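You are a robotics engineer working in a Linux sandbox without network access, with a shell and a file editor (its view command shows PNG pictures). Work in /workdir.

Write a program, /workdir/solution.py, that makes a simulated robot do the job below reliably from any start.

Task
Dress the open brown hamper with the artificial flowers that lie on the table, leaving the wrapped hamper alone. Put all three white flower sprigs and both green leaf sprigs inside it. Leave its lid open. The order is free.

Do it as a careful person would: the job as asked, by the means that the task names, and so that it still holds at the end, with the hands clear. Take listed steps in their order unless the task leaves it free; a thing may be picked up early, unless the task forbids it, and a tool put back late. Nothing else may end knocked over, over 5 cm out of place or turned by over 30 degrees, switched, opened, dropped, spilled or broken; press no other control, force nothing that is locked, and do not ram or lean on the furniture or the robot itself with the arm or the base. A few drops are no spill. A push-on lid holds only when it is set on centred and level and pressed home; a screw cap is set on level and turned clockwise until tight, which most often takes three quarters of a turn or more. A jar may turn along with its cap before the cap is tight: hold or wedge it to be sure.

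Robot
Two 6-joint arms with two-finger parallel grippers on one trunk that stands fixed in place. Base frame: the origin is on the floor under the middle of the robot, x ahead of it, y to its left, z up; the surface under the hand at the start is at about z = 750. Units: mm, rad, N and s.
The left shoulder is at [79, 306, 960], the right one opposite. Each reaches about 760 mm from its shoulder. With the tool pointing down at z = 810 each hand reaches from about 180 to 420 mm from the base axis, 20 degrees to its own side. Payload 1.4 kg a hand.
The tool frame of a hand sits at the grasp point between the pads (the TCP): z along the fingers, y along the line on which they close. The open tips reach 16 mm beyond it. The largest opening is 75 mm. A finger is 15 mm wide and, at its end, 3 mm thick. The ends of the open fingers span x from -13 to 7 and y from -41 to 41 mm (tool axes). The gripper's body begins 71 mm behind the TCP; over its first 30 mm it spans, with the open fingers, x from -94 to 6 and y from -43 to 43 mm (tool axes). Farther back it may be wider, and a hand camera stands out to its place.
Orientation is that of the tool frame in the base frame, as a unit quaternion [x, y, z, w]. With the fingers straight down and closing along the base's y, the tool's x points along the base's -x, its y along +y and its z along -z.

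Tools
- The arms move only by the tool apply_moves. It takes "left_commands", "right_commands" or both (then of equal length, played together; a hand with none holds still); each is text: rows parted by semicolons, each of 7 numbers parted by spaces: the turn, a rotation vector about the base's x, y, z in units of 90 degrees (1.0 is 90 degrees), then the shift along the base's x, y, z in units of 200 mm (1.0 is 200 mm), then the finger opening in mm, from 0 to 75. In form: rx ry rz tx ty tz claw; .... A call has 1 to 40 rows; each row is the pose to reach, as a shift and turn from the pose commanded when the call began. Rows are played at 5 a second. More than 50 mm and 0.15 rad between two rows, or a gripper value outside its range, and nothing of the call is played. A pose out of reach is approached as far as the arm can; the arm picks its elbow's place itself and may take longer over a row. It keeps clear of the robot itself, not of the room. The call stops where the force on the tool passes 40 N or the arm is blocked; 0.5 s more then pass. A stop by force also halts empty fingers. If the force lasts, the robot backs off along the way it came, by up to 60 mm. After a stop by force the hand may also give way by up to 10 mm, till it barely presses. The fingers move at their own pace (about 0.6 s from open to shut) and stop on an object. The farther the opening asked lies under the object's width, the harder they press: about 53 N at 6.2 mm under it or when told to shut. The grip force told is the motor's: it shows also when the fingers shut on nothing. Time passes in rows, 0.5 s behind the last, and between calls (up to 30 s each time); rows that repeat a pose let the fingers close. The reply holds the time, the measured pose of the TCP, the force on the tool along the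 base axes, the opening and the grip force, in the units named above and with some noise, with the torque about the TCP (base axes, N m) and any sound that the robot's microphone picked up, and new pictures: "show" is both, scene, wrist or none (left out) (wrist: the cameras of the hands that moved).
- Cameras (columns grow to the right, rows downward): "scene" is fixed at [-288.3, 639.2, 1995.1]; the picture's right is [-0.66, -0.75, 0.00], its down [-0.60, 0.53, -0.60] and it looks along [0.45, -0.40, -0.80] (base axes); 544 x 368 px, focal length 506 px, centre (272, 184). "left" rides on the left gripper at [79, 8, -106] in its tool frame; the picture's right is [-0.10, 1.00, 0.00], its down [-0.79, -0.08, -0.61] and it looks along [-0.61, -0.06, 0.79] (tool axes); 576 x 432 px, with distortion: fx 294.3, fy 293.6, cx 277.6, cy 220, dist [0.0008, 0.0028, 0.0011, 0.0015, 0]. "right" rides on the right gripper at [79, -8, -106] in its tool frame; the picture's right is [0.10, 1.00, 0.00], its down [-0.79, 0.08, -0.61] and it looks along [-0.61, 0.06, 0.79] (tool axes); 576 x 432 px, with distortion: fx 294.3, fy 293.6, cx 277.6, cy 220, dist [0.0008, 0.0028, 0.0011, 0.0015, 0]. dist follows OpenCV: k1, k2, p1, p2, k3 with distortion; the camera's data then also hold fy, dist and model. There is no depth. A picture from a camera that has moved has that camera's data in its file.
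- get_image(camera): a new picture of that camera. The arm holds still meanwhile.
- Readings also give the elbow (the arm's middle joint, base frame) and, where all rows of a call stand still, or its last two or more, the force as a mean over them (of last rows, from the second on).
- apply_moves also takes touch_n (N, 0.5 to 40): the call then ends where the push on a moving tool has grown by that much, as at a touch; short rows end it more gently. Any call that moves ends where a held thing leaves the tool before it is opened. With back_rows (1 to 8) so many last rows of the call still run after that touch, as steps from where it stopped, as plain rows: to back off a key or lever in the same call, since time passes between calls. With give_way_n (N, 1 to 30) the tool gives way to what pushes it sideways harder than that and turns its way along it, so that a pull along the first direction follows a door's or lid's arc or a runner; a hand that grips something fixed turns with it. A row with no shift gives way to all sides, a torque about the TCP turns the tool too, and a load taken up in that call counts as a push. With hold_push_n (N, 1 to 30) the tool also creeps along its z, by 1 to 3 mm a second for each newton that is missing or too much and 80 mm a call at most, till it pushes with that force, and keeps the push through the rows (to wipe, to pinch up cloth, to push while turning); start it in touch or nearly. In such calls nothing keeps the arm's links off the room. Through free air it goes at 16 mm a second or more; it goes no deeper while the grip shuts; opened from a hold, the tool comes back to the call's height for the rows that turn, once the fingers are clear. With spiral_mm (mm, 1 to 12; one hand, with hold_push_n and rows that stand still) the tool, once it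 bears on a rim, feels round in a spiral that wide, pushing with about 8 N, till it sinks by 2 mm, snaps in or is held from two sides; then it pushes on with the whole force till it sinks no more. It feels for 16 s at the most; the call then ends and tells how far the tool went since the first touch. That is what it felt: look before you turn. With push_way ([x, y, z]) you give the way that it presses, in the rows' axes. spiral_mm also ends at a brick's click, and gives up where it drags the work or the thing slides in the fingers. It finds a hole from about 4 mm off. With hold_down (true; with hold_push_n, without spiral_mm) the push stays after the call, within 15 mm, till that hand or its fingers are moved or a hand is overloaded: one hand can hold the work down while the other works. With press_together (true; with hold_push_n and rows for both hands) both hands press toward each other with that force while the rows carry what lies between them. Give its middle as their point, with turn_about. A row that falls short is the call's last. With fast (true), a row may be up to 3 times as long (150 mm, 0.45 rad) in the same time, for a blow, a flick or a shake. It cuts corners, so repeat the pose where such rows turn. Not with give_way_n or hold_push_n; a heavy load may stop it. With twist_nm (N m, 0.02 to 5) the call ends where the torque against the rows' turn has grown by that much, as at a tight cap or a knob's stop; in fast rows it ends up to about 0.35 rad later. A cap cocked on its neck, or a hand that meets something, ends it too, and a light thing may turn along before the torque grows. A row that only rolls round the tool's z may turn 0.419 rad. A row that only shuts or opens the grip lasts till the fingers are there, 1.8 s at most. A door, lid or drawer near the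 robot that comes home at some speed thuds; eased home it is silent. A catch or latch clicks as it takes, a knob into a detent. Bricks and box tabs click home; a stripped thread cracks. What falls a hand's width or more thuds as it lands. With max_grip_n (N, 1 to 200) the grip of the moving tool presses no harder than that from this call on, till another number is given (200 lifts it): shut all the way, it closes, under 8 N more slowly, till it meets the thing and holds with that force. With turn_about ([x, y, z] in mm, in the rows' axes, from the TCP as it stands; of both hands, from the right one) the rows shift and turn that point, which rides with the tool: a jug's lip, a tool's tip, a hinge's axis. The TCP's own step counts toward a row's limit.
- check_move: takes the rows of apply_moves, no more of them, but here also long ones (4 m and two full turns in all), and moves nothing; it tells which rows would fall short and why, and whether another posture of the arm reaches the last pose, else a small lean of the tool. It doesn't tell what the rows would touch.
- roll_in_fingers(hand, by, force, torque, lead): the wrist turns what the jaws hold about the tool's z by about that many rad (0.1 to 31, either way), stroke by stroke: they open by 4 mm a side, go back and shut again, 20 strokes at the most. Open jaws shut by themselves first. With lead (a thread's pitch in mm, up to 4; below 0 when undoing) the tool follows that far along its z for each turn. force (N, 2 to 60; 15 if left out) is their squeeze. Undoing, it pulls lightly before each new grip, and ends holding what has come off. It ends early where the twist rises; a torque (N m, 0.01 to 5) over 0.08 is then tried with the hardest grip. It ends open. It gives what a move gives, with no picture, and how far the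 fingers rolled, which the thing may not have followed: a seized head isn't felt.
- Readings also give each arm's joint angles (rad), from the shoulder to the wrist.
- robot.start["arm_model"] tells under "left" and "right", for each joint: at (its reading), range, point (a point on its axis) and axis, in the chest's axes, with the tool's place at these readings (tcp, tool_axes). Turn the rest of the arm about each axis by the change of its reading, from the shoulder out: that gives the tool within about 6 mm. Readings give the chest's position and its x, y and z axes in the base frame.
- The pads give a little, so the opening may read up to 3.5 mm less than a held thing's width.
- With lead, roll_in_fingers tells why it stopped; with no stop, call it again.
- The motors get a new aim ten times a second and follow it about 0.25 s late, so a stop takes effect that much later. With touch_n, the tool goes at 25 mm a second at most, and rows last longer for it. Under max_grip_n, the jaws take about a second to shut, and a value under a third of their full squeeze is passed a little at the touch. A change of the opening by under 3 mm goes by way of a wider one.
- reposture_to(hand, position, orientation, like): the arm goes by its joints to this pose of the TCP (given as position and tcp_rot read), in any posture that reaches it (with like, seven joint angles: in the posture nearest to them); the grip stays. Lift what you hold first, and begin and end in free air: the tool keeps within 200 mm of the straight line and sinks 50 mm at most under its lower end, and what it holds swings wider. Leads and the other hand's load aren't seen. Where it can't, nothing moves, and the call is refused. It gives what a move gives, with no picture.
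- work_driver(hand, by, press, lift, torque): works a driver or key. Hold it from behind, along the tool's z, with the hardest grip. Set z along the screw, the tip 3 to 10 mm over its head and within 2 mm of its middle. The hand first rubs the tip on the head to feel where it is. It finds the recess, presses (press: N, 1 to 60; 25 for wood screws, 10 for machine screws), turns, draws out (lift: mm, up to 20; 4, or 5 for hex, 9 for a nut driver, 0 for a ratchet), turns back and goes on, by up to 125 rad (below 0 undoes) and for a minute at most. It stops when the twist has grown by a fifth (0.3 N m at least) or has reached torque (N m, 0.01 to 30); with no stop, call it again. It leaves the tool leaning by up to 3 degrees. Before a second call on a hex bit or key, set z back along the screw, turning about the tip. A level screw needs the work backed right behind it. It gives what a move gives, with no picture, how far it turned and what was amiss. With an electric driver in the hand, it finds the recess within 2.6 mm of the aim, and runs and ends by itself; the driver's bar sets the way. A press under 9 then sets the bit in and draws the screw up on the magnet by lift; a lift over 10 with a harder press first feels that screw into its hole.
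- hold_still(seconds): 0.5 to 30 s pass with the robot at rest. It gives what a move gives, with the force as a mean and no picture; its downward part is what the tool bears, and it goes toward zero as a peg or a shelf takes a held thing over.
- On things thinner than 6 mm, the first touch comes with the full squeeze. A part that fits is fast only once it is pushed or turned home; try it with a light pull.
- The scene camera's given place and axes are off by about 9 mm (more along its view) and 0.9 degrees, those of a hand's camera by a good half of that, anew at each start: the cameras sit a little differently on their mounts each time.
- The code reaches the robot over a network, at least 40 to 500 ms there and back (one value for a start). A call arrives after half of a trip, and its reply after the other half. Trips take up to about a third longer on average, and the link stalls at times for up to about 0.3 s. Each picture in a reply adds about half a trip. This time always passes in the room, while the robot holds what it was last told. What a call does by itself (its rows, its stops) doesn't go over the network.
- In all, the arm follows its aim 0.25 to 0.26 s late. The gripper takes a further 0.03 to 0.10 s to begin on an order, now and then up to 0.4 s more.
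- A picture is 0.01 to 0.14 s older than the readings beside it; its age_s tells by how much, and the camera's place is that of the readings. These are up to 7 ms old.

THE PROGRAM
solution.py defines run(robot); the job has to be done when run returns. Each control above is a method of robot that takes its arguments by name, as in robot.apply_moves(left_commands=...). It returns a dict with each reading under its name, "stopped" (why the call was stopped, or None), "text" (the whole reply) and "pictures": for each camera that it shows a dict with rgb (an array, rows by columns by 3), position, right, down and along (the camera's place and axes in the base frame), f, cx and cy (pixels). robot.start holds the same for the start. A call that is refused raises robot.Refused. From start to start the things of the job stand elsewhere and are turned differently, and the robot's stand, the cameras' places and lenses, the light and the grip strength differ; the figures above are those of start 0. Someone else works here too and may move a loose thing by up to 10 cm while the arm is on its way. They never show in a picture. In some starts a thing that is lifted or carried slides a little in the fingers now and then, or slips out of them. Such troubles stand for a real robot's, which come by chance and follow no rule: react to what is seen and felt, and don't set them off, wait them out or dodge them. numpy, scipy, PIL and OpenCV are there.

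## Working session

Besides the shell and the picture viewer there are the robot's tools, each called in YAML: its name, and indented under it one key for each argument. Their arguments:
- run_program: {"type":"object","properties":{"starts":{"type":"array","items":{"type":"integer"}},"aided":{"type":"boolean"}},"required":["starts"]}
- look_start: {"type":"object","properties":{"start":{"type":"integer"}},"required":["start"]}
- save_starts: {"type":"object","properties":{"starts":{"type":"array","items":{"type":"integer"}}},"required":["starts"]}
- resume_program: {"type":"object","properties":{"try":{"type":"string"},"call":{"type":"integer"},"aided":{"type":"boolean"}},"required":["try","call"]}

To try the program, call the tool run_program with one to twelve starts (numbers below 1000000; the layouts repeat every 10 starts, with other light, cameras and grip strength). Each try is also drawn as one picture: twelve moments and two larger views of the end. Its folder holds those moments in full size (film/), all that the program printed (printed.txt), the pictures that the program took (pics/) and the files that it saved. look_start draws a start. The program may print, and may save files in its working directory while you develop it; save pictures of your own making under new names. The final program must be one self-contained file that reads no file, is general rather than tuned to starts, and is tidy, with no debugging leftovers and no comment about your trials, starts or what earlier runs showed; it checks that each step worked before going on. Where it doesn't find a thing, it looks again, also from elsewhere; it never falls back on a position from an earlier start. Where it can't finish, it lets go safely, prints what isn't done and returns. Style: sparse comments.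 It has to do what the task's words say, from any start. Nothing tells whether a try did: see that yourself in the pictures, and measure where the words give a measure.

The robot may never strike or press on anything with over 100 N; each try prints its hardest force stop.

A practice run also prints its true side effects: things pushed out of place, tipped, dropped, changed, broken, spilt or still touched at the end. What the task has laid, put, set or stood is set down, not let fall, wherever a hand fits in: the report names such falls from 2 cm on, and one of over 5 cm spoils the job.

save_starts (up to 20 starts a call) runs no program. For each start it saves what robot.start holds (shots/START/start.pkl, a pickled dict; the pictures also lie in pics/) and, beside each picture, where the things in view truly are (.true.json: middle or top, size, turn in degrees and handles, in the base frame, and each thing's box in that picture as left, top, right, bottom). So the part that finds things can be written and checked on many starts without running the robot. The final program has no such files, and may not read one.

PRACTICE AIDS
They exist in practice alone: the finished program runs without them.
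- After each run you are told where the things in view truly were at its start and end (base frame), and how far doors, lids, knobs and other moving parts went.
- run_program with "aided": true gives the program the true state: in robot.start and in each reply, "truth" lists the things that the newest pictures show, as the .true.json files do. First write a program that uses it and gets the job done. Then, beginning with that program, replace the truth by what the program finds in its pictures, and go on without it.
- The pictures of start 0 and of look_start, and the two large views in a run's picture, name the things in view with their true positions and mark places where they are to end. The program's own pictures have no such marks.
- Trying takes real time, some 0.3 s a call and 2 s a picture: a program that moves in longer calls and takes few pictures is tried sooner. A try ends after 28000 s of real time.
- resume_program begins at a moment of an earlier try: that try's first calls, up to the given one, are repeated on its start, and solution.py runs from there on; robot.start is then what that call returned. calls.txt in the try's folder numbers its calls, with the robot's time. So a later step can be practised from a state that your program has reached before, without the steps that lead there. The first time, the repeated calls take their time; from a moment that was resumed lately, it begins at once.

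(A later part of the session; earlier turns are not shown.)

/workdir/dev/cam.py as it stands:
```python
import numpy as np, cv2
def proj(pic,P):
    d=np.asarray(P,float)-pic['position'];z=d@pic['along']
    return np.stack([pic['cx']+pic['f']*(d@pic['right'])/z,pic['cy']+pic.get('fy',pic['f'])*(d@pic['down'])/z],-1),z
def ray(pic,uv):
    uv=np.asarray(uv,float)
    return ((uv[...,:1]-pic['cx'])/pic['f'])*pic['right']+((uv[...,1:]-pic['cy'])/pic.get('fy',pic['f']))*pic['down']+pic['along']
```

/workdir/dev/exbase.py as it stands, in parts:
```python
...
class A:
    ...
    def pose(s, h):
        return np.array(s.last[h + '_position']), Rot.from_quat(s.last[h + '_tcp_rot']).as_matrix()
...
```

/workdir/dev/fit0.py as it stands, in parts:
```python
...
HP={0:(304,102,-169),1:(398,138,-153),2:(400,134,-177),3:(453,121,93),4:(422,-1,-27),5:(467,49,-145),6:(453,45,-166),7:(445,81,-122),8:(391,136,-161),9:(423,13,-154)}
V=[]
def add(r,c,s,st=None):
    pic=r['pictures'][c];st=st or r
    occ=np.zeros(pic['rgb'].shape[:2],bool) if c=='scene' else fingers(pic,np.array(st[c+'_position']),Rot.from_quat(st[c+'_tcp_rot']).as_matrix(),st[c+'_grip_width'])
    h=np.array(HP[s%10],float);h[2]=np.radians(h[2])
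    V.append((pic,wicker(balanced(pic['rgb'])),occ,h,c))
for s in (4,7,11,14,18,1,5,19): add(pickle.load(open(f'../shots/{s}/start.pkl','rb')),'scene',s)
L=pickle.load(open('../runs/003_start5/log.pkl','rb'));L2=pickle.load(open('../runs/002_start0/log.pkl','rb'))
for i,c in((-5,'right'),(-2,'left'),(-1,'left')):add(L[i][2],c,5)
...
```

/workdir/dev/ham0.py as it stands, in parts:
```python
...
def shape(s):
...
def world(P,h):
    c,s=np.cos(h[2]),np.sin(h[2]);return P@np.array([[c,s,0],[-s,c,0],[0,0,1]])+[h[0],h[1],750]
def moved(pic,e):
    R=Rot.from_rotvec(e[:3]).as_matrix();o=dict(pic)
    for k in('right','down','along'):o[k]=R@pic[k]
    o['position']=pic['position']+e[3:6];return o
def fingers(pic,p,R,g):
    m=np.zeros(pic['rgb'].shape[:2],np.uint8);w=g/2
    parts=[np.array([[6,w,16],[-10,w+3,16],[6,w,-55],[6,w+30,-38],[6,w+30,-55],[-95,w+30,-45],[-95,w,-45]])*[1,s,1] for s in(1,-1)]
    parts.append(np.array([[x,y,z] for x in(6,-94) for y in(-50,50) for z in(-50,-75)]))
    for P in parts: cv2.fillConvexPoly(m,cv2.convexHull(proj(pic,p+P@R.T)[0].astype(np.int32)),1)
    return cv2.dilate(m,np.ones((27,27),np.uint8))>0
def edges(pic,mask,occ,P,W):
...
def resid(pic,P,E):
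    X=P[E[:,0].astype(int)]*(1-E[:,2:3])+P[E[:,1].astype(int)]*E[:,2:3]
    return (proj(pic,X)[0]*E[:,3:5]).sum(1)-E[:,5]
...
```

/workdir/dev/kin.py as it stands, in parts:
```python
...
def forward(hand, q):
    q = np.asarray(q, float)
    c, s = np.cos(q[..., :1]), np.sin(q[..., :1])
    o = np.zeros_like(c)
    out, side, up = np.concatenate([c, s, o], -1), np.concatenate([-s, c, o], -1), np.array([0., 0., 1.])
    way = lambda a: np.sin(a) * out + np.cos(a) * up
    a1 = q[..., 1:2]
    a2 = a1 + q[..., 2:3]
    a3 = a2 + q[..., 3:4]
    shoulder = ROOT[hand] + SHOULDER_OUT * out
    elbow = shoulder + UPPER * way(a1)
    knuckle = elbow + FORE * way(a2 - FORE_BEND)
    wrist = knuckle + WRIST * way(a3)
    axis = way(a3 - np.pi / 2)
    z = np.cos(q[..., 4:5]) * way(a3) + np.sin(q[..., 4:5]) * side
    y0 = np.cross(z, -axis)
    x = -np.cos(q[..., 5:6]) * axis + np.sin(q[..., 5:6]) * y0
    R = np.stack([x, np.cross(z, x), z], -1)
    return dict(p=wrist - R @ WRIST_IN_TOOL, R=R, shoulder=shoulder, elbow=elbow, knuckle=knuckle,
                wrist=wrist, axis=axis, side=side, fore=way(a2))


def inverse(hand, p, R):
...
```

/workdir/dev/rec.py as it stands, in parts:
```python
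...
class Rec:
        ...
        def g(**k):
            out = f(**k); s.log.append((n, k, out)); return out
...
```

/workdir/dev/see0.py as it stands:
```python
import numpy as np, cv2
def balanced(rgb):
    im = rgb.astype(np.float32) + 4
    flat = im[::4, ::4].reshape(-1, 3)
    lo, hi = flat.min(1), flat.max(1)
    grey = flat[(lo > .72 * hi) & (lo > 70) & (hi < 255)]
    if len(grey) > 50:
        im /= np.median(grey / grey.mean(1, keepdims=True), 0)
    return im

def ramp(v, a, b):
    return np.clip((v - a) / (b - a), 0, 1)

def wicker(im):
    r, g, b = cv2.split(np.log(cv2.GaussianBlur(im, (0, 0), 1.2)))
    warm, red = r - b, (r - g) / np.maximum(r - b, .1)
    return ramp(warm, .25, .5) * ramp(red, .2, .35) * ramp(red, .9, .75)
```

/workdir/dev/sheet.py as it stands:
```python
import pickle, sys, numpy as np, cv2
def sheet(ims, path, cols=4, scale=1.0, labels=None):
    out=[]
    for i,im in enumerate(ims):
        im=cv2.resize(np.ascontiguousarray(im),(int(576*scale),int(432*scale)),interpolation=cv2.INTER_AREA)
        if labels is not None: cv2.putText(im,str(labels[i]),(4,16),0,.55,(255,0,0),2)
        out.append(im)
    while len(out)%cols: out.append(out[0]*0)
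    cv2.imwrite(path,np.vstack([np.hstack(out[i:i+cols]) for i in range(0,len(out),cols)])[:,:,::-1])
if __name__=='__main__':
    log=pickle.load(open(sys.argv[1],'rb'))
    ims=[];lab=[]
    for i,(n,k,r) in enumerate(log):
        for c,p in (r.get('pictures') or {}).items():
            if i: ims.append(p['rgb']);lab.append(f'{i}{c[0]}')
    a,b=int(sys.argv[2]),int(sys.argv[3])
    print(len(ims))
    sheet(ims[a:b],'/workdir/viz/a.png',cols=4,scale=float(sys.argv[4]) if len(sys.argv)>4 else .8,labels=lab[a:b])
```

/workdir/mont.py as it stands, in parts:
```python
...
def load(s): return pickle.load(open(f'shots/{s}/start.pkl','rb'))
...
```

View /workdir/viz/a.png

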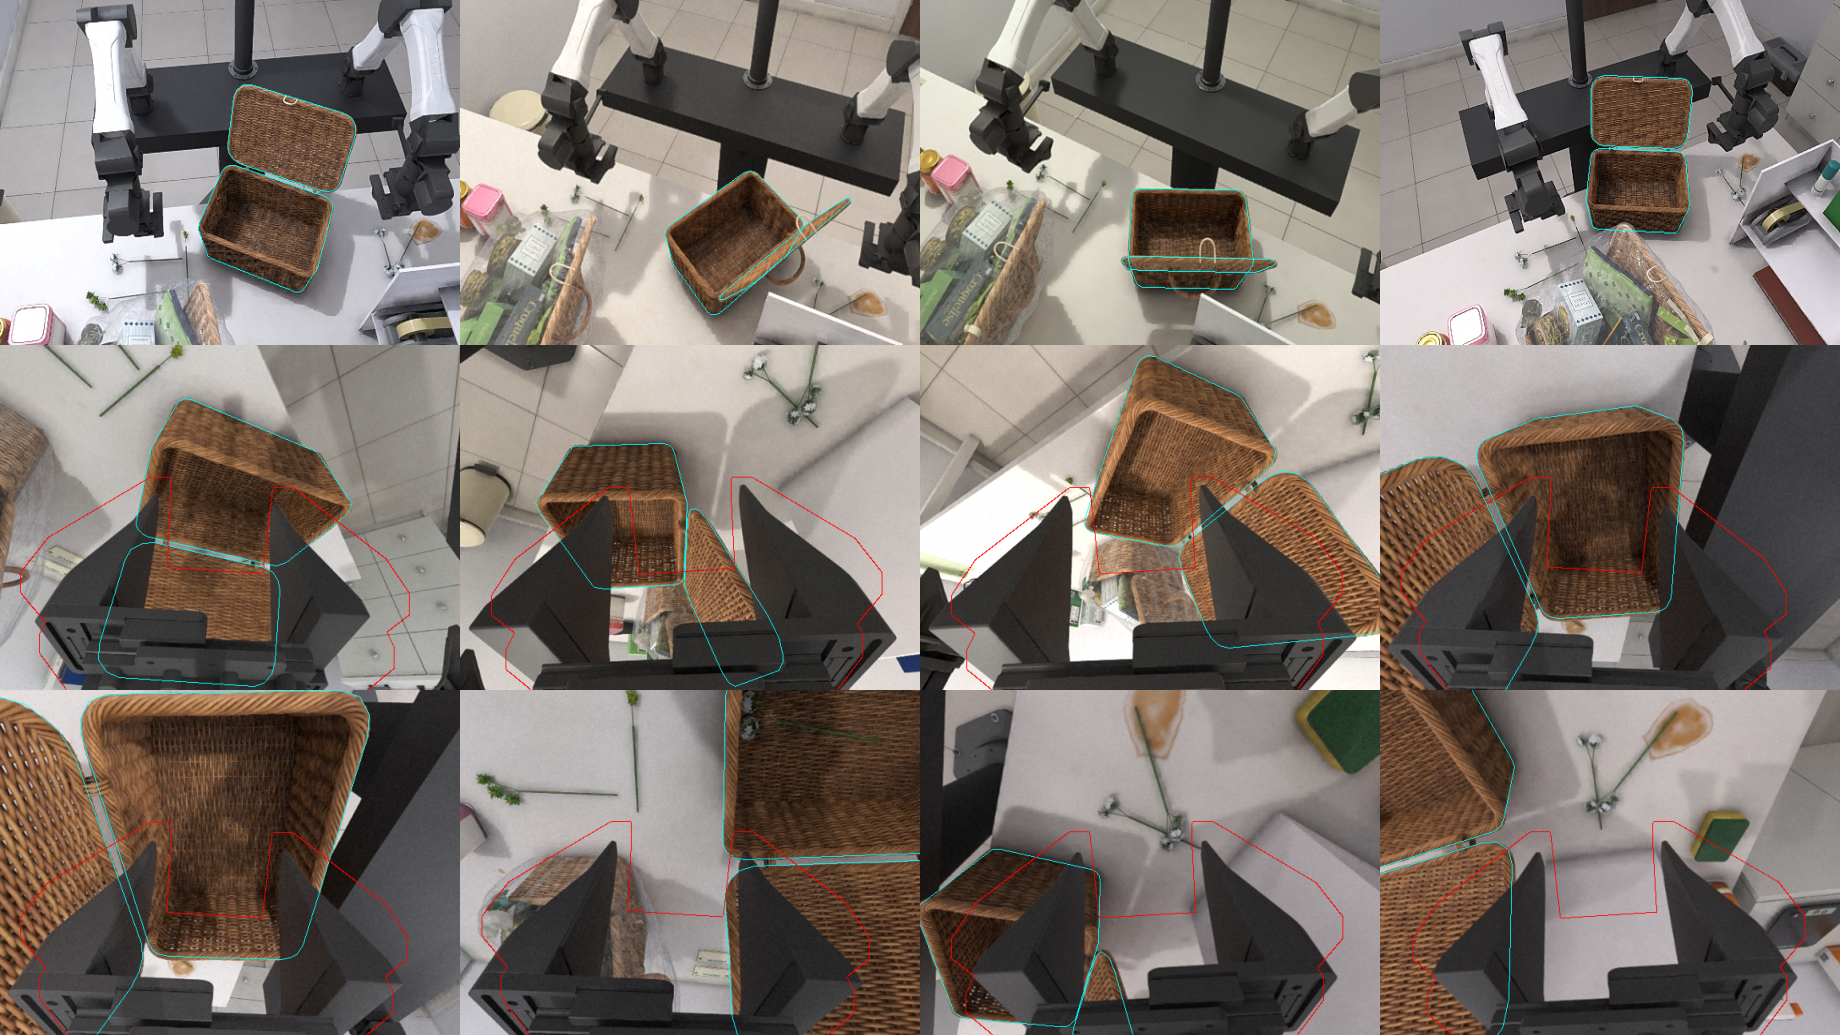

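```bash
cd /workdir/dev
sed -i 's/parts=\[np.array(\[\[6,w,16\].*/parts=[np.array([[6,w,16],[-9,w,16],[6,w+4,16],[6,w,-71],[6,w+23,-60],[6,w+23,-71],[-94,w,-62]])*[1,s,1] for s in(1,-1)]/; s/for y in(-50,50) for z in(-50,-75)/for y in(-50,50) for z in(-66,-85)/' ham0.py
cat > fit1.py <<'EOF'
from ham0 import *
from sheet import sheet
np.set_printoptions(precision=1,suppress=True,linewidth=200)
S=shape([98,141,25,127,85.6,130,19,-134,223,97,142,4,37])
L=pickle.load(open('../runs/003_start5/log.pkl','rb'));L2=pickle.load(open('../runs/002_start0/log.pkl','rb'))
def cam(v,dq,m,e):
    pic,_,_,c,p,R,q=v
    f=forward(c,q+dq);D=f['R']@R.T;o=dict(pic)
    Dm=Rot.from_rotvec(f['R']@m[:3]).as_matrix()@D
    for k in('right','down','along'):o[k]=Dm@pic[k]
    o['position']=f['p']+D@(pic['position']-p)+f['R']@m[3:]
    return moved(o,e)
ims=[]
for log,c,idx,h in((L2,'right',(2,3,4,5,6,8,15,16,20,22),(304,102,-169)),(L2,'left',(0,1,23,25),(304,102,-169)),(L,'left',(-3,-2,-1),(467,49,-145)),(L,'right',(0,-6,-5),(467,49,-145))):
    P=world(S,[h[0],h[1],np.radians(h[2])]);V=[]
    for i in idx:
        r=log[i][2];pic=r['pictures'][c];p=np.array(r[c+'_position']);R=Rot.from_quat(r[c+'_tcp_rot']).as_matrix()
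        V.append((pic,cv2.GaussianBlur(wicker(balanced(pic['rgb'])),(0,0),1.5),fingers(pic,p,R,r[c+'_grip_width']),c,p,R,inverse(c,p,R)[0]))
    sig=np.r_[[.015]*3,[.04]*3,[.006]*3,[3]*3,np.tile([.008]*3+[1.5]*3,len(V))];x=0*sig
    C=lambda x,i:cam(V[i],x[:6],x[6:12],x[12+6*i:])
    for W in(36,26,16,10,6,6):
        E=[edges(C(x,i),v[1],v[2],P,W) for i,v in enumerate(V)]
        def f(x):
            r=np.concatenate([resid(C(x,i),P,E[i]) for i in range(len(V))]);r=r/np.sqrt(1+abs(r)/(W/4))
            return np.r_[r/3,x/sig]
        x=least_squares(f,x,x_scale=sig,max_nfev=8).x
    print(c,'dq',np.degrees(x[:6]),'mount',np.degrees(x[6:9]),x[9:12])
    for i in range(len(V)):
        e=x[12+6*i:][:6];f1=forward(c,V[i][6]+x[:6])
        print('  ',idx[i],np.degrees(e[:3]),e[3:],len(E[i]),np.median(abs(resid(C(x,i),P,E[i]))).round(2),'tcp off',f1['p']-V[i][4])
EOF
time python3 fit1.py
```

```text
right dq [-1.5  1.6 -0.3  1.7 -0.9  0.1] mount [-0.2  0.5  0. ] [ 2.2 -1.4 -1.2]
   2 [ 0.2 -0.2 -0. ] [0.2 0.3 0.3] 45 0.93 tcp off [ -3.4 -10.1  -5.5]
   3 [ 0.7 -0.1 -0.1] [0.3 0.8 0.7] 21 0.99 tcp off [ -4.2 -11.7  -7.3]
   4 [ 0.4  0.1 -0. ] [0.  0.3 0.4] 14 0.98 tcp off [ -4.  -12.6  -6.6]
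   5 [-0.3 -0.   0. ] [ 0.  -0.8  0.3] 53 0.11 tcp off [  6.5 -12.1  -7.6]
   6 [-0.1 -0.1  0. ] [ 0.5 -0.6 -0.2] 77 0.98 tcp off [  7.7 -13.2  -9.1]
   8 [0.1 0.  0. ] [-0.   0.1  0.1] 15 0.05 tcp off [ -4.3 -11.8  -4.9]
   15 [-0.5 -0.4 -0. ] [ 0.6  0.4 -1.1] 95 1.03 tcp off [  8.1 -13.9 -10.1]
   16 [-0.1 -0.3 -0.3] [0.7 0.1 0.7] 58 0.98 tcp off [  7.3 -14.7  -8.8]
   20 [-0.4 -0.1  0.1] [ 0.1  0.  -0.8] 82 1.11 tcp off [  8.3 -14.2 -10.3]
   22 [-0.   0.1  0.3] [-0.3  0.4 -0.1] 56 0.03 tcp off [  3.7 -11.8  -7.8]
left dq [-0.7 -0.5  0.4 -0.1  2.2  0.4] mount [-0.2  0.1  0. ] [ 3.2 -0.6  0.2]
   0 [ 0.   0.2 -0.2] [-0.5 -0.  -0.1] 19 0.13 tcp off [-1.5  2.3  1.9]
   1 [-0.1 -0.1  0.3] [0.2 0.2 0.1] 50 0.08 tcp off [-1.9  3.1  0.7]
   23 [-0.   0.  -0.3] [-0.8 -0.7  0.3] 31 0.99 tcp off [-1.7  2.1  1.5]
   25 [ 0.2 -0.3  0.2] [ 0.4  0.1 -0.4] 33 0.94 tcp off [-1.1  2.7  2.4]
left dq [ 0.6 -0.4  0.  -2.5 -1.  -1.4] mount [-0. -0. -0.] [0.5 0.3 0.9]
   -3 [0.4 0.2 0.2] [-0.1  1.3 -0.2] 37 0.82 tcp off [10.   1.8  2.7]
   -2 [-0.1 -0.1 -0.2] [-0.3 -0.7  0.1] 52 0.86 tcp off [ 9.5 -0.7  2.3]
   -1 [-0.4  0.2 -0. ] [-0.5 -0.4 -0.2] 95 0.13 tcp off [ 7.7 -6.9  3.3]
right dq [-0.2 -0.9 -0.2  1.2  1.1 -1.1] mount [-0.1 -0.  -0. ] [ 2.2 -0.  -1.3]
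   0 [ 0.  -0.1  0.1] [-0.2 -0.2  0.2] 31 0.04 tcp off [-2.5  1.1  6.7]
   -6 [ 0.3 -0.1  0. ] [0.  0.3 0.3] 63 0.06 tcp off [-5.   0.3  6.4]
   -5 [-0.3  0.  -0.1] [-0.1 -0.5 -0.2] 67 0.93 tcp off [-4.6 -1.6  6.6]
real	0m7.347s
user	0m10.764s
sys	0m0.277s
```

```bash
cd /workdir/dev && cat > p0_head.py <<'EOF'
"""Put the five sprigs that lie on the table into the open hamper.

Lengths are in mm and angles in rad, in the base frame unless said otherwise.
"""
from dataclasses import dataclass

import cv2
import numpy as np
from scipy.spatial.transform import Rotation as Rot

HANDS = ('left', 'right')
SPRIG_COUNT = 5
TABLE = 750.
UP = np.array([0., 0., 1.])
RNG = np.random.default_rng(1)


def unit(v):
    return v / np.maximum(np.linalg.norm(v, axis=-1, keepdims=True), 1e-9)


def dot(a, b):
    return (a * b).sum(-1)


def heading(angle):
    return np.stack([np.cos(angle), np.sin(angle), np.zeros_like(angle)], -1)


def ramp(v, a, b):
    return np.clip((v - a) / (b - a), 0, 1)


def disc(n):
    return cv2.getStructuringElement(cv2.MORPH_ELLIPSE, (n, n))


def other_hand(hand):
    return HANDS[hand == 'left']


EOF
cat > p1_kin.py <<'EOF'
# ---------------------------------------------------------------- arm

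ROOT = {'left': np.array([60., 300., 960.]), 'right': np.array([60., -300., 960.])}
SHOULDER_OUT, UPPER, LINK4 = 20., 264., 74.
FORE, FORE_BEND = np.hypot(245., 60.), np.arctan2(60., 245.)
WRIST = np.array([-44., 0., -166.3])
TIP = np.array([0., 0., 16.])
Q_LO = np.array([-1.6, -.9, .035, -1.535, -1.535, -2.059])
Q_HI = np.array([1.6, 2.059, 2.7, 1.535, 1.535, 2.059])


def forward(hand, q):
    """Tool pose (p, R) and the places of the joints, for any number of postures."""
    out, side = heading(q[..., 0]), heading(q[..., 0] + np.pi / 2)
    pitch = np.cumsum(q[..., 1:4], -1)

    def way(a):
        return np.sin(a)[..., None] * out + np.cos(a)[..., None] * UP

    shoulder = ROOT[hand] + SHOULDER_OUT * out
    elbow = shoulder + UPPER * way(pitch[..., 0])
    knuckle = elbow + FORE * way(pitch[..., 1] - FORE_BEND)
    wrist = knuckle + LINK4 * way(pitch[..., 2])
    axis = way(pitch[..., 2] - np.pi / 2)
    z = np.cos(q[..., 4:5]) * way(pitch[..., 2]) + np.sin(q[..., 4:5]) * side
    x = -np.cos(q[..., 5:6]) * axis + np.sin(q[..., 5:6]) * np.cross(axis, z)
    R = np.stack([x, np.cross(z, x), z], -1)
    return dict(p=wrist - R @ WRIST, R=R, shoulder=shoulder, elbow=elbow, knuckle=knuckle,
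                wrist=wrist, axis=axis, fore=way(pitch[..., 1]))


def inverse(hand, p, R):
    """The posture for a tool pose; out of reach, the elbow's angle comes out too small."""
    w = p + R @ WRIST - ROOT[hand]
    q1 = np.arctan2(w[..., 1], w[..., 0])
    out, side = heading(q1), heading(q1 + np.pi / 2)
    x, z = R[..., 0], R[..., 2]
    pitch = np.arctan2(dot(z, out), z[..., 2]) % (2 * np.pi)
    axis = -np.cos(pitch)[..., None] * out + np.sin(pitch)[..., None] * UP
    r = dot(w, out) - SHOULDER_OUT - LINK4 * np.sin(pitch)
    h = w[..., 2] - LINK4 * np.cos(pitch)
    c = (r * r + h * h - UPPER ** 2 - FORE ** 2) / (2 * UPPER * FORE)
    bend = np.where(c < 1, np.arccos(np.clip(c, -1, 1)), 1 - c)
    q2 = np.arctan2(r, h) - np.arctan2(FORE * np.sin(bend), UPPER + FORE * np.cos(bend))
    q3 = bend + FORE_BEND
    q5 = np.arcsin(np.clip(dot(z, side), -1, 1))
    q6 = np.arctan2(dot(x, np.cross(axis, z)), -dot(x, axis))
    return np.stack([q1, q2, q3, pitch - q2 - q3, q5, q6], -1)


def joint_room(q):
    return np.minimum(np.minimum(q - Q_LO, Q_HI - q).min(-1), (q[..., 2] - FORE_BEND - .33) / 2)


def tool_axes(yaw, pitch, roll):
    """Fingers down, the camera facing along yaw; pitch lifts the tips that way, roll turns about it."""
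    ahead, left = heading(yaw), heading(yaw + np.pi / 2)
    cp, sp, cr, sr = (f(a)[..., None] for a in (pitch, roll) for f in (np.cos, np.sin))
    y, down = cr * left + sr * UP, sr * left - cr * UP
    return np.stack([-cp * ahead + sp * down, y, sp * ahead + cp * down], -1)


def tip_posture(hand, tip, R):
    return inverse(hand, tip - R @ TIP, R)


def hand_balls(opening):
    """Rows of x, y, z in the tool frame, radius and the clearance wanted."""
    w = opening / 2
    half = [(-2, w, 8, 7, 14), (-14, w + 2, -14, 14, 16), (-7, w + 6, -38, 13, 18), (-40, w + 6, -40, 13, 18),
            (-7, w + 10, -62, 13, 20), (-82, w + 10, -64, 13, 20),
            (-7, 34, -79, 14, 22), (-44, 34, -79, 14, 22), (-82, 34, -79, 14, 22)]
    middle = [(-44, 0, -100, 31, 25), (-44, 0, -130, 31, 28), (-82, 0, -96, 16, 22),
              (10, 0, -112, 9, 18), (35, 0, -112, 9, 18), (60, 0, -112, 9, 18), (85, 0, -114, 20, 18)]
    return np.array(half + [(x, -y, z, r, m) for x, y, z, r, m in half] + middle, float)


def arm_balls(hand, q, tool_balls):
    """Centres, radii and wanted clearances of balls that cover the arm, the tool's balls first."""
    f = forward(hand, q)
    tool = f['p'][..., None, :] + tool_balls[..., :3] @ np.swapaxes(f['R'], -1, -2)
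    links = [(f['wrist'], 36), (f['wrist'] + 48 * f['axis'], 39), (f['knuckle'], 38),
             ((f['wrist'] + f['knuckle']) / 2 + 35 * f['axis'], 36), (f['elbow'], 52)]
    links += [(f['knuckle'] - d * f['fore'], 31) for d in (45, 85, 125, 165, 210)]
    links += [(f['elbow'] + t * (f['shoulder'] - f['elbow']), 38) for t in (.25, .5, .75)]
    sizes = tool_balls.reshape(-1, *tool_balls.shape[-2:])[0]
    return (np.concatenate([tool, np.stack([c for c, _ in links], -2)], -2),
            np.r_[sizes[:, 3], [r for _, r in links]], np.r_[sizes[:, 4], [32.] * len(links)])


EOF
cat > p2_hamper.py <<'EOF'
# ---------------------------------------------------------------- hamper

# The hamper's own frame: origin on the table under its middle, the lid on the -x side.
RIM, FLOOR = 127., 9.
FLOOR_HALF = np.array([78., 122.])
LID_MIDDLE = np.array([-134., 0., 223.])
LID_AXES = Rot.from_euler('y', -110, degrees=True).as_matrix()
LID_BOXES = np.array([[0, 0, 0, 97, 142, 8], [0, 0, 35, 14, 55, 32], [95, 0, -28, 10, 18, 30]], float)


def rounded(a, b, r, z):
    t = np.radians([0, 30, 60, 90])
    corner = np.stack([a - r + r * np.cos(t), b - r + r * np.sin(t), np.full(4, z)], 1)
    return np.vstack([corner * [sx, sy, 1] for sx in (1, -1) for sy in (1, -1)])


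BODY_HULL = np.vstack([rounded(93, 136, 20, RIM), rounded(98, 141, 25, RIM - 7), rounded(86, 130, 19, 0)])
LID_HULL = LID_MIDDLE + np.vstack([rounded(93, 138, 33, -4), rounded(97, 142, 37, 0),
                                   rounded(93, 138, 33, 4)]) @ LID_AXES.T
HULL = np.vstack([BODY_HULL, LID_HULL])
HULL_PARTS = np.arange(len(BODY_HULL)), np.arange(len(BODY_HULL), len(HULL))


def hamper_axes(pose):
    c, s = np.cos(pose[2]), np.sin(pose[2])
    return np.array([[c, -s, 0], [s, c, 0], [0, 0, 1]])


def from_hamper(pose, P):
    return P @ hamper_axes(pose).T + [pose[0], pose[1], TABLE]


def to_hamper(pose, P):
    return (P - [pose[0], pose[1], TABLE]) @ hamper_axes(pose)


def box_distance(P, half):
    d = [np.abs(P[..., k]) - half[k] for k in range(len(half))]
    return np.sqrt(sum(np.maximum(v, 0) ** 2 for v in d)) + np.minimum(np.maximum.reduce(d), 0)


def hamper_distance(pose, P):
    """Distance to the walls, the lid, its handle and its loop."""
    L = to_hamper(pose, P).astype(np.float32)
    height = np.clip(L[..., 2] / (RIM - 7), 0, 1)
    wall = box_distance(L, (64 + 9 * height, 108 + 8 * height)) - 18
    d = np.hypot(wall, np.maximum(L[..., 2] - RIM + 7, 0)) - 4 - 3 * height
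    L = ((L - LID_MIDDLE) @ LID_AXES).astype(np.float32)
    for box in LID_BOXES.astype(np.float32):
        d = np.minimum(d, box_distance(L - box[:3], box[3:]))
    return d


EOF
cat > p5_plan.py <<'EOF'
# ---------------------------------------------------------------- planning

GRASP_OPENING, RELEASE_OPENING = 26., 18.
HIGH_HOVER, LOW_HOVER = 85., 28.
CROWDED = .7
MAP_CORNER, MAP_STEP, MAP_SIZE = np.array([-200., -1000.]), 5., (400, 260)


def search(cost, lo, hi, first=2500, rounds=7, each=400, seeds=None):
    """Minimise a cost over a box by sampling, then by ever finer sampling round the best."""
    lo, hi = np.array(lo, float), np.array(hi, float)
    X = RNG.uniform(lo, hi, (first, len(lo)))
    if seeds is not None:
        X = np.vstack([np.clip(seeds, lo, hi), X])
    c = cost(X)
    for k in range(rounds):
        best = np.argsort(c)[:max(4, int(40 * .65 ** k))]
        X, c = X[best], c[best]
        step = RNG.normal(size=(each, len(lo))) * (RNG.random((each, len(lo))) < .5)
        new = np.clip(X[RNG.integers(len(X), size=each)] + step * (hi - lo) * .14 * .72 ** k, lo, hi)
        X, c = np.vstack([X, new]), np.r_[c, cost(new)]
    return X[np.argmin(c)], c.min()


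def load_balls(back, front, pitch, head_ahead):
    """Balls along a held sprig that reaches from back to front, counted from the tips along the heading."""
    back, front, pitch, head_ahead = np.broadcast_arrays(back, front, pitch, head_ahead)
    tail, head = np.where(head_ahead, back + 3, front - 3), np.where(head_ahead, front - 15, back + 15)
    s = tail[..., None] + (head - tail)[..., None] * np.linspace(0, 1, 8)
    c, n = np.cos(pitch)[..., None], np.sin(pitch)[..., None]
    return np.stack(np.broadcast_arrays(-s * c, 0 * s, 12 + s * n, np.array([3] * 6 + [10, 17]), 18), -1)


class Space:
    """What is known about the room round the arms, and what it costs to be somewhere in it."""

    def __init__(self):
        self.hamper = np.zeros(3)
        self.offsets = {hand: np.zeros(6) for hand in HANDS}
        self.postures = {}
        self.bumps = np.zeros((0, 3))
        self.free = np.zeros(MAP_SIZE, np.uint8)
        self.mark_free([[200, -560], [200, 560]])

    def mark_free(self, points):
        """The space over these points, and from there back to the robot, holds nothing else."""
        points = np.asarray(points, float)[:, :2]
        outline = np.vstack([points, points * [0, 1] - [200, 0], points * [0, .5] - [200, 0]])
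        cells = np.round((outline - MAP_CORNER) / MAP_STEP).astype(np.int32)
        cv2.fillConvexPoly(self.free, cv2.convexHull(cells), 1)
        self.beyond = MAP_STEP * (cv2.distanceTransform(1 - self.free, cv2.DIST_L2, 5)
                                  - cv2.distanceTransform(self.free, cv2.DIST_L2, 5))

    def judge(self, hand, q, opening, load=None):
        """Crowding (0: all the clearance wanted, 1: touching) and a cost, for each posture."""
        tool = hand_balls(opening)
        fingers = len(tool)
        if load is not None:
            tool = np.concatenate([np.broadcast_to(tool, load.shape[:-2] + tool.shape), load], -2)
        C, radius, wanted = arm_balls(hand, q, tool)
        d = hamper_distance(self.hamper, C)
        d = np.minimum(d, np.hypot(np.maximum(C[..., 0] - 115, 0), np.maximum(C[..., 2] - 892, 0)))
        bulky = np.r_[tool.reshape(-1, 5)[:fingers, 2] < -50, np.zeros(len(radius) - fingers, bool)]
        d = np.where(bulky, np.minimum(d, C[..., 2] - TABLE - FLOOR), d)
        far = other_hand(hand)
        others, sizes, _ = arm_balls(far, self.postures[far], hand_balls(75))
        others, sizes = np.vstack([others[18:], self.bumps]), np.r_[sizes[18:] + 30, np.zeros(len(self.bumps))]
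        lo, hi = C.reshape(-1, 3).min(0), C.reshape(-1, 3).max(0)
        for centre, size in zip(others, sizes):
            if box_distance(centre - (lo + hi) / 2, (hi - lo) / 2) < size + 60:
                d = np.minimum(d, np.sqrt(np.einsum('...k,...k', C - centre, C - centre)) - size)
        crowding = np.maximum(1 - (d - radius) / wanted, 0).max(-1)
        crowding = np.maximum(crowding, np.where((room := joint_room(q - self.offsets[hand])) < .05,
                                                 1.5 - 10 * room, 0))
        cell = np.clip(((C[..., :2] - MAP_CORNER) / MAP_STEP).astype(int), 0, np.array(MAP_SIZE[::-1]) - 1)
        unseen = np.maximum((self.beyond[cell[..., 1], cell[..., 0]] + radius) * (C[..., 2] < 1130), 0).max(-1)
        cost = 6 * crowding ** 2 + 20 * np.maximum(crowding - .55, 0) + (unseen / 60) ** 2 + ramp(room, .15, .05)
        return crowding, cost

    def judge_stroke(self, hand, Q, opening, load=None):
        """The same for strokes of several postures each; those out of reach are not looked at further."""
        room = joint_room(Q - self.offsets[hand]).min(1)
        crowding, cost = 5 - room, 300 - 100 * room
        ok = room > .05
        if ok.any():
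            if load is not None and load.ndim == 3:
                load = load[ok, None]
            a, b = self.judge(hand, Q[ok], opening, load)
            crowding[ok], cost[ok] = a.max(1), b.max(1)
        return crowding, cost


def stroke(hand, tip, R, heights, lean):
    """Postures with the tips at these heights over a spot; on the way up the tool may lean for reach."""
    out = unit((tip - ROOT[hand]) * [1, 1, 0])
    Q = []
    for height in heights:
        share = lean[:, None] * (height / heights[-1]) ** 2
        turn = Rot.from_rotvec(np.cross(out, UP) * share).as_matrix()
        Q.append(tip_posture(hand, tip + UP * height, turn @ R))
    return np.stack(Q, 1)


PICK_HEIGHTS = (0., LOW_HOVER, 55., HIGH_HOVER)
PLACE_HEIGHTS = (0., 30., 60., 85., 110., 135., 165.)
PICK_LO, PICK_HI = [0, 0, -.2, -.35, 0], [1, 1.999, .55, .35, .2]
PLACE_LO, PLACE_HI = [-45, -45, -.55, 0, -.15, -.6, 0], [45, 45, .55, 1.999, .15, .6, .4]


def pick_options(space, hand, sprig, X):
    """X: place along the stem, which way the hand faces, pitch, roll and lean."""
    s = sprig.grips[np.minimum((X[:, 0] * len(sprig.grips)).astype(int), len(sprig.grips) - 1)]
    flipped, pitch, roll = X[:, 1] >= 1, X[:, 2], X[:, 3]
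    tip = sprig.at(s) + UP * 7 * np.abs(np.sin(pitch))[:, None]
    Q = stroke(hand, tip, tool_axes(sprig.angle + np.pi * flipped, pitch, roll), PICK_HEIGHTS, X[:, 4])
    crowding, cost = space.judge_stroke(hand, Q, GRASP_OPENING)
    back, front = np.where(flipped, s - sprig.head, sprig.tail - s), np.where(flipped, s - sprig.tail, sprig.head - s)
    cost += (pitch / .45) ** 2 + (roll / .2) ** 2 + (X[:, 4] / .3) ** 2 + ((back + front) / 110) ** 2
    return dict(Q=Q, crowding=crowding, cost=cost, hold=np.stack([back, front, pitch, ~flipped], -1))


def place_options(space, hand, hold, X, laid=()):
    """X: the sprig's middle and its turn in the hamper, which way the hand faces, slope, roll and lean."""
    back, front, pitch, head_ahead = hold.T
    yaw = space.hamper[2] + np.pi / 2 + X[:, 2] + np.pi * (X[:, 3] >= 1)
    slope, roll = X[:, 4], X[:, 5]
    tip = from_hamper(space.hamper, np.c_[X[:, :2], np.full(len(X), FLOOR)])
    tip -= heading(yaw) * ((back + front) / 2)[:, None]
    lift = np.maximum(-slope * front, -slope * back)
    tip[:, 2] += lift + 7 * np.abs(np.sin(pitch))
    Q = stroke(hand, tip, tool_axes(yaw, pitch + slope, roll), PLACE_HEIGHTS, X[:, 6])
    crowding, cost = space.judge_stroke(hand, Q, RELEASE_OPENING, load_balls(back, front, pitch, head_ahead > 0))
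    cost += (lift / 12) ** 2 + (roll / .5) ** 2 + (X[:, 6] / .4) ** 2
    for points in laid:
        cost += .4 * ramp(np.linalg.norm(to_hamper(space.hamper, tip)[:, None, :2] - points, axis=-1).min(1), 25, 8)
    return dict(Q=Q, crowding=crowding, cost=cost, tip=tip, yaw=yaw)


def plan_transfer(space, hand, sprig):
    """The best way for one hand to pick the sprig up and lay it in the hamper."""
    n = len(PICK_LO)

    def options(X):
        pick = pick_options(space, hand, sprig, X[:, :n])
        return pick, place_options(space, hand, pick['hold'], X[:, n:])

    X = RNG.uniform(PICK_LO, PICK_HI, (1500, n))
    picks = X[np.argsort(pick_options(space, hand, sprig, X)['cost'])[:200]]
    seeds = np.c_[np.repeat(picks, 25, 0), RNG.uniform(PLACE_LO, PLACE_HI, (5000, len(PLACE_LO)))]
    x, cost = search(lambda X: sum(o['cost'] for o in options(X)), PICK_LO + PLACE_LO, PICK_HI + PLACE_HI,
                     first=1, rounds=10, seeds=seeds)
    pick, place = options(x[None])
    return x, cost, pick['crowding'][0], place['crowding'][0]
EOF
cat > feas.py <<'EOF'
import sys,time
exec(''.join(open(f).read() for f in('p0_head.py','p1_kin.py','p2_hamper.py','p5_plan.py')))
np.set_printoptions(precision=2,suppress=True,linewidth=200)
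class Sp:
    def __init__(s,c,yaw,L,g):
        s.c=np.array([*c,750.]);s.angle=np.radians(yaw-90);s.tail,s.head=-L/2,L/2;s.grips=np.arange(g[0],g[1],2.)
    def at(s,t): return s.c+np.asarray(t)[...,None]*heading(np.array(s.angle))
def sprigs(sh):
    return [Sp(np.add(c,sh),y,L,g) for c,y,L,g in(((378,400),48,182,(-75,25)),((400,352),-90,159,(-60,25)),((340,-252),-3,180,(-70,25)),((356,-150),-90,167,(-68,20)),((419,-289),4,212,(-90,30)))]
HP={0:(304,102,-169),1:(398,138,-153),2:(400,134,-177),3:(453,121,93),4:(422,-1,-27),5:(467,49,-145),6:(453,45,-166),7:(445,81,-122),8:(391,136,-161),9:(423,13,-154)}
SH={0:(0,0),1:(50,0),2:(50,0),3:(50,50),4:(100,-50),5:(150,0),6:(150,0),7:(100,-50),8:(50,0),9:(100,-50)}
def mk(h,sh):
    sp=Space();sp.hamper=np.array([h[0],h[1],np.radians(h[2])])
    sp.postures={'left':np.array([.7,-.3,1.9,1.3,0,0]),'right':np.array([-.7,-.3,1.9,1.3,0,0])}
    sp.mark_free(from_hamper(sp.hamper,HULL))
    S=sprigs(sh)
    for s in S: sp.mark_free(np.vstack([s.at(np.array([s.tail-10,s.head+10]))+d for d in([20,20,0],[20,-20,0])]))
    return sp,S
if __name__=='__main__':
  for k in map(int,sys.argv[1:]):
    sp,S=mk(HP[k],SH[k])
    for i,s in enumerate(S):
        t=time.time();hand='left' if i<2 else 'right'
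        x,c,a,b=plan_transfer(sp,hand,s)
        print(k,i,'cost %.1f crowd %.2f %.2f t %.1f'%(c,a,b,time.time()-t),x)
EOF
export OMP_NUM_THREADS=1 OPENBLAS_NUM_THREADS=1; (python3 feas.py 0 1 2 3 4 > /tmp/a.txt & python3 feas.py 5 6 7 8 9 > /tmp/b.txt; wait; cat /tmp/a.txt /tmp/b.txt)
```

```text
0 0 cost 0.2 crowd 0.00 0.00 t 0.8 [  0.81   0.17  -0.09   0.03   0.02   3.94 -13.4   -0.08   0.06   0.     0.01   0.  ]
0 1 cost 0.2 crowd 0.00 0.00 t 0.7 [ 0.7   1.01 -0.01  0.01  0.01 -0.49 -7.31 -0.13  0.99  0.   -0.01  0.01]
0 2 cost 0.1 crowd 0.00 0.02 t 0.9 [ 0.74  0.8   0.09  0.    0.01  6.59 -2.97 -0.21  1.76  0.01 -0.08  0.07]
0 3 cost 0.3 crowd 0.00 0.01 t 0.9 [  0.9    1.68   0.04   0.03   0.    14.3  -11.74  -0.01   1.89  -0.     0.01   0.12]
0 4 cost 1.0 crowd 0.00 0.03 t 0.9 [  0.77   1.35   0.03  -0.13   0.09 -13.35  -1.34   0.2    1.76   0.    -0.13   0.06]
1 0 cost 1.3 crowd 0.13 0.15 t 0.8 [ 0.3   0.82  0.03  0.04  0.1   9.65 21.28 -0.43  0.64 -0.01 -0.06  0.06]
1 1 cost 4.4 crowd 0.40 0.00 t 0.8 [ 0.86  1.51  0.1  -0.28  0.04 -1.04  7.99 -0.37  0.56 -0.01 -0.06  0.12]
1 2 cost 1.2 crowd 0.00 0.04 t 0.8 [  0.8    1.51   0.02  -0.02   0.02 -27.81  -8.37   0.1    1.03   0.    -0.38   0.12]
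1 3 cost 1.3 crowd 0.00 0.09 t 0.8 [  0.86   1.35   0.04   0.02   0.02 -12.12  17.39   0.06   0.48   0.03   0.3    0.1 ]
1 4 cost 2.1 crowd 0.00 0.12 t 0.8 [  0.81   0.94  -0.     0.11   0.08 -27.66   1.25   0.12   1.17   0.01  -0.37   0.18]
2 0 cost 0.2 crowd 0.01 0.00 t 0.7 [ 0.74  0.28 -0.08  0.02  0.03 13.49 -6.64  0.13  0.68  0.    0.    0.02]
2 1 cost 0.2 crowd 0.01 0.00 t 0.7 [ 0.7   1.92 -0.    0.01  0.    1.91  1.77 -0.04  0.53 -0.   -0.    0.  ]
2 2 cost 1.5 crowd 0.00 0.06 t 0.7 [  0.76   1.9   -0.08   0.02   0.05  10.5  -10.36   0.45   0.    -0.03   0.14   0.06]
2 3 cost 1.8 crowd 0.00 0.11 t 0.7 [ 0.89  1.97 -0.12  0.04  0.1   4.03  0.65  0.45  0.59  0.04  0.14  0.09]
2 4 cost 2.5 crowd 0.00 0.11 t 0.8 [ 0.73  0.7  -0.07  0.09  0.11  5.92 -8.99  0.45  0.22 -0.03  0.17  0.15]
3 0 cost 0.9 crowd 0.00 0.05 t 0.7 [  0.88   0.53  -0.01   0.02   0.02 -27.64  20.14   0.36   1.25   0.02  -0.05   0.02]
3 1 cost 0.7 crowd 0.00 0.00 t 0.7 [  0.78   1.74   0.07   0.01   0.     0.98 -10.46   0.21   1.24   0.02   0.06   0.04]
3 2 cost 1.6 crowd 0.00 0.30 t 0.6 [ 0.66  0.6  -0.2  -0.01  0.04 -2.64 -8.72 -0.38  0.94 -0.04 -0.17  0.28]
3 3 cost 5.9 crowd 0.30 0.42 t 0.7 [ 0.92  1.02 -0.01  0.35  0.07 19.29  4.36 -0.42  0.07 -0.07 -0.3   0.16]
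3 4 cost 2.0 crowd 0.00 0.31 t 0.7 [  0.75   0.78  -0.2    0.1    0.    -3.54 -14.85  -0.44   0.55  -0.03  -0.22   0.1 ]
4 0 cost 0.6 crowd 0.00 0.22 t 0.7 [ 0.77  0.79 -0.13 -0.02  0.07  7.67 -3.45  0.05  0.74 -0.   -0.09  0.  ]
4 1 cost 0.9 crowd 0.00 0.25 t 0.8 [ 0.83  1.68 -0.11  0.01  0.09 27.87 11.05  0.09  0.21 -0.01 -0.17  0.03]
4 2 cost 0.2 crowd 0.00 0.00 t 0.7 [  0.81   1.95   0.06   0.     0.01 -11.     7.63  -0.26   0.48   0.02  -0.02   0.13]
4 3 cost 0.8 crowd 0.07 0.01 t 0.7 [  0.44   1.47   0.07   0.     0.07   8.7  -19.27   0.12   0.69   0.01  -0.1    0.13]
4 4 cost 1.0 crowd 0.00 0.01 t 0.7 [ 0.74  1.79  0.12 -0.11  0.11  5.35 -1.45 -0.35  0.12  0.   -0.14  0.1 ]
5 0 cost 0.5 crowd 0.00 0.03 t 0.7 [ 0.71  0.84  0.    0.04  0.02 -6.57 -1.98 -0.13  0.72  0.    0.11  0.16]
5 1 cost 0.5 crowd 0.00 0.00 t 0.7 [ 0.79  1.33  0.14  0.02  0.1  14.07 16.45  0.35  0.68  0.   -0.05  0.12]
5 2 cost 0.2 crowd 0.00 0.02 t 0.7 [ 0.77  1.6  -0.01  0.    0.   -2.9   4.84 -0.04  0.99 -0.    0.14  0.14]
5 3 cost 1.0 crowd 0.07 0.01 t 0.7 [  0.62   1.15   0.04   0.1    0.09 -20.48   0.24  -0.14   0.02   0.02   0.18   0.17]
5 4 cost 1.0 crowd 0.00 0.01 t 0.7 [  0.76   1.53   0.12  -0.11   0.08 -11.29   2.74   0.27   0.34   0.     0.21   0.13]
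6 0 cost 0.4 crowd 0.00 0.00 t 0.7 [  0.82   0.88  -0.04   0.06   0.06 -18.82 -14.02  -0.15   0.26  -0.     0.1    0.13]
6 1 cost 0.4 crowd 0.00 0.00 t 0.7 [ 0.68  1.54  0.13  0.01  0.08 16.4  10.09  0.01  0.72 -0.01 -0.04  0.13]
6 2 cost 0.1 crowd 0.00 0.00 t 0.7 [ 0.74  1.64 -0.07  0.    0.02  7.96 -3.71  0.08  0.48 -0.    0.07  0.08]
6 3 cost 0.4 crowd 0.07 0.00 t 0.7 [ 0.8   1.23  0.05  0.06  0.08 -1.17  7.72  0.12  0.06 -0.01  0.09  0.11]
6 4 cost 0.9 crowd 0.00 0.03 t 0.8 [ 0.74  0.25 -0.06  0.11  0.09  2.68 -3.25  0.28  0.24  0.    0.09  0.11]
7 0 cost 2.0 crowd 0.21 0.09 t 0.7 [ 0.78  0.14  0.41 -0.    0.08 16.39 20.38 -0.39  0.93 -0.04 -0.16  0.23]
7 1 cost 5.1 crowd 0.46 0.03 t 0.7 [  0.98   1.26   0.11  -0.32   0.16 -11.8   26.67  -0.15   0.    -0.01   0.01   0.05]
7 2 cost 1.5 crowd 0.00 0.02 t 0.8 [  0.71   1.31  -0.    -0.     0.05 -15.83  -1.18  -0.05   1.04  -0.02  -0.32   0.  ]
7 3 cost 1.7 crowd 0.00 0.03 t 0.7 [  0.81   1.07  -0.03   0.01   0.09 -14.37  -2.69  -0.02   1.18  -0.03  -0.3    0.09]
7 4 cost 2.3 crowd 0.00 0.10 t 0.8 [  0.79   0.42  -0.     0.11   0.04 -14.69   1.25  -0.12   1.34   0.02  -0.34   0.02]
8 0 cost 0.8 crowd 0.05 0.03 t 0.7 [  0.44   0.38   0.01   0.04   0.04   1.53 -11.01  -0.42   1.33  -0.02  -0.03   0.06]
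8 1 cost 2.5 crowd 0.34 0.00 t 0.7 [ 0.75  1.57  0.26 -0.2   0.09 -5.94 27.12 -0.28  0.72 -0.01  0.03  0.09]
8 2 cost 1.3 crowd 0.00 0.03 t 0.8 [ 0.83  2.   -0.16 -0.01  0.    1.57 -7.72  0.24  0.46 -0.01  0.19  0.02]
8 3 cost 1.2 crowd 0.00 0.14 t 0.8 [ 0.79  1.3   0.03  0.02  0.   -6.15 -2.08  0.24  0.38  0.02  0.27  0.06]
8 4 cost 2.0 crowd 0.00 0.08 t 0.8 [  0.75   0.51   0.11   0.13   0.02 -10.21   0.58   0.27   0.98  -0.02   0.28   0.11]
9 0 cost 0.3 crowd 0.00 0.02 t 0.7 [  0.87   0.96   0.01   0.04   0.01   8.04 -15.06   0.16   0.25   0.01   0.05   0.14]
9 1 cost 0.3 crowd 0.00 0.00 t 0.7 [ 0.68  1.64  0.06  0.01  0.01  5.42  0.93 -0.    0.9   0.01  0.06  0.1 ]
9 2 cost 0.0 crowd 0.00 0.00 t 0.8 [ 0.73  0.5   0.01 -0.    0.03 -3.31  0.15  0.13  1.38 -0.   -0.06  0.06]
9 3 cost 0.2 crowd 0.00 0.00 t 0.8 [ 0.8   2.    0.02  0.01  0.02 -7.71  0.11  0.15  1.12 -0.   -0.05  0.09]
9 4 cost 0.7 crowd 0.00 0.02 t 0.8 [ 0.75  1.33  0.1  -0.11  0.02  6.31 -0.88 -0.28  1.72 -0.   -0.09  0.04]
```

```bash
cd /workdir/dev && cat > feas2.py <<'EOF'
from feas import *
r=np.random.default_rng(int(sys.argv[1]));n=0
while n<28:
    sh=[(0,0),(50,0),(50,50),(100,-50),(150,0),(100,0),(100,50),(0,50)][r.integers(8)]
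    h=(r.uniform(295,420)+sh[0],r.uniform(20,160)+sh[1],r.uniform(-180,180))
    sp,S=mk(h,sh)
    P=np.vstack([s.at(np.linspace(s.tail,s.head,8)) for s in S])
    if hamper_distance(sp.hamper,P).min()<40 or from_hamper(sp.hamper,BODY_HULL)[:,0].min()<170+sh[0]: continue
    n+=1;o=[]
    for i in(1,3,4):
        hand='left' if i<2 else 'right'
        x,c,a,b=plan_transfer(sp,hand,S[i]);o.append('%.2f/%.2f'%(a,b)+('*' if max(a,b)>.6 else ' '))
    if '*' in ''.join(o): print(np.round(h),sh,*o)
print(n)
EOF
export OMP_NUM_THREADS=1 OPENBLAS_NUM_THREADS=1; (python3 feas2.py 0 > /tmp/a.txt & python3 feas2.py 5 > /tmp/b.txt; wait; cat /tmp/a.txt /tmp/b.txt)
```

```text
[497. 148.  38.] (100, 0) 0.09/0.15  0.00/1.83* 0.00/1.89*
[417. 191.  15.] (100, 50) 0.23/0.05  0.00/0.68* 0.00/0.71*
[379. 111.  42.] (0, 0) 0.00/0.00  0.00/0.74* 0.00/0.69*
[457.  80.  43.] (100, 0) 0.00/0.00  0.21/1.19* 0.00/1.19*
[395. 199. -84.] (0, 50) 0.84/0.12* 0.00/0.19  0.00/0.22 
28
[405.  79.  65.] (0, 50) 0.00/0.00  0.96/0.62* 0.12/0.54 
[546.  41.  77.] (150, 0) 0.00/0.21  1.41/0.62* 0.00/0.55 
[501.  76.  19.] (100, 0) 0.00/0.03  0.00/1.19* 0.00/1.14*
[515.  64. -35.] (100, 0) 0.02/0.67* 0.00/0.28  0.00/0.47 
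[514.  35. 131.] (150, 0) 0.00/0.00  0.97/0.19* 0.00/0.27 
28
```

```bash
cd /workdir/dev
python3 - <<'EOF'
import pickle,numpy as np
np.set_printoptions(precision=3,suppress=True,linewidth=200)
for f in('002_start0','003_start5'):
  L=pickle.load(open(f'../runs/{f}/log.pkl','rb'))
  for i,(n,k,r) in enumerate(L):
    p=r.get('pictures',{}).get('right')
    if p is None: continue
    fl=p['rgb'][::4,::4].reshape(-1,3).astype(float)+4;lo,hi=fl.min(1),fl.max(1)
    g=fl[(lo>.72*hi)&(lo>100)&(hi<255)];d=p['rgb'][410:430,250:310].reshape(-1,3).mean(0)+4
    print(i,len(g),np.median(g/g.mean(1,keepdims=True),0),np.median(g),d/d.mean(),d.mean().round())
EOF
```

```text
0 10335 [1.018 0.991 0.99 ] 189.0 [1.004 0.988 1.008] 44.0
2 8986 [1.018 0.992 0.99 ] 192.0 [0.999 0.988 1.013] 40.0
3 9891 [1.018 0.991 0.99 ] 175.0 [1.006 0.987 1.007] 39.0
4 8067 [1.019 0.992 0.987] 160.0 [0.999 0.988 1.013] 43.0
5 3639 [1.02  0.99  0.989] 190.0 [1.007 0.988 1.005] 47.0
6 1302 [1.017 0.991 0.988] 190.0 [1.012 0.987 1.002] 55.0
8 8186 [1.019 0.992 0.989] 187.0 [0.999 0.988 1.012] 46.0
9 10926 [1.018 0.992 0.989] 183.0 [0.999 0.988 1.013] 39.0
10 11069 [1.017 0.993 0.991] 194.0 [1.    0.988 1.012] 45.0
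11 11015 [1.015 0.993 0.992] 180.0 [1.002 0.988 1.01 ] 42.0
12 11546 [1.015 0.993 0.992] 180.0 [1.004 0.988 1.008] 40.0
13 11034 [1.017 0.993 0.99 ] 201.0 [1.001 0.988 1.011] 45.0
14 8030 [1.019 0.991 0.989] 177.0 [0.996 0.989 1.015] 40.0
15 1037 [1.    0.991 1.004] 155.0 [1.016 0.988 0.995] 50.0
16 1538 [0.992 0.989 1.018] 135.0 [1.021 0.983 0.996] 58.0
17 534 [1.01  0.998 0.991] 174.0 [1.068 0.972 0.96 ] 54.0
18 563 [1.017 0.995 0.984] 176.0 [1.059 0.975 0.966] 59.0
19 421 [1.012 0.992 0.992] 146.0 [1.046 0.977 0.977] 63.0
20 1636 [0.992 0.987 1.021] 121.0 [1.017 0.984 0.999] 62.0
22 6299 [1.018 0.991 0.991] 181.0 [1.001 0.986 1.013] 34.0
0 10112 [1.018 1.002 0.981] 187.0 [0.996 0.998 1.006] 45.0
44 7690 [1.015 1.002 0.983] 208.0 [0.995 0.998 1.007] 51.0
45 8754 [1.023 1.002 0.974] 161.0 [0.994 0.999 1.007] 48.0
```

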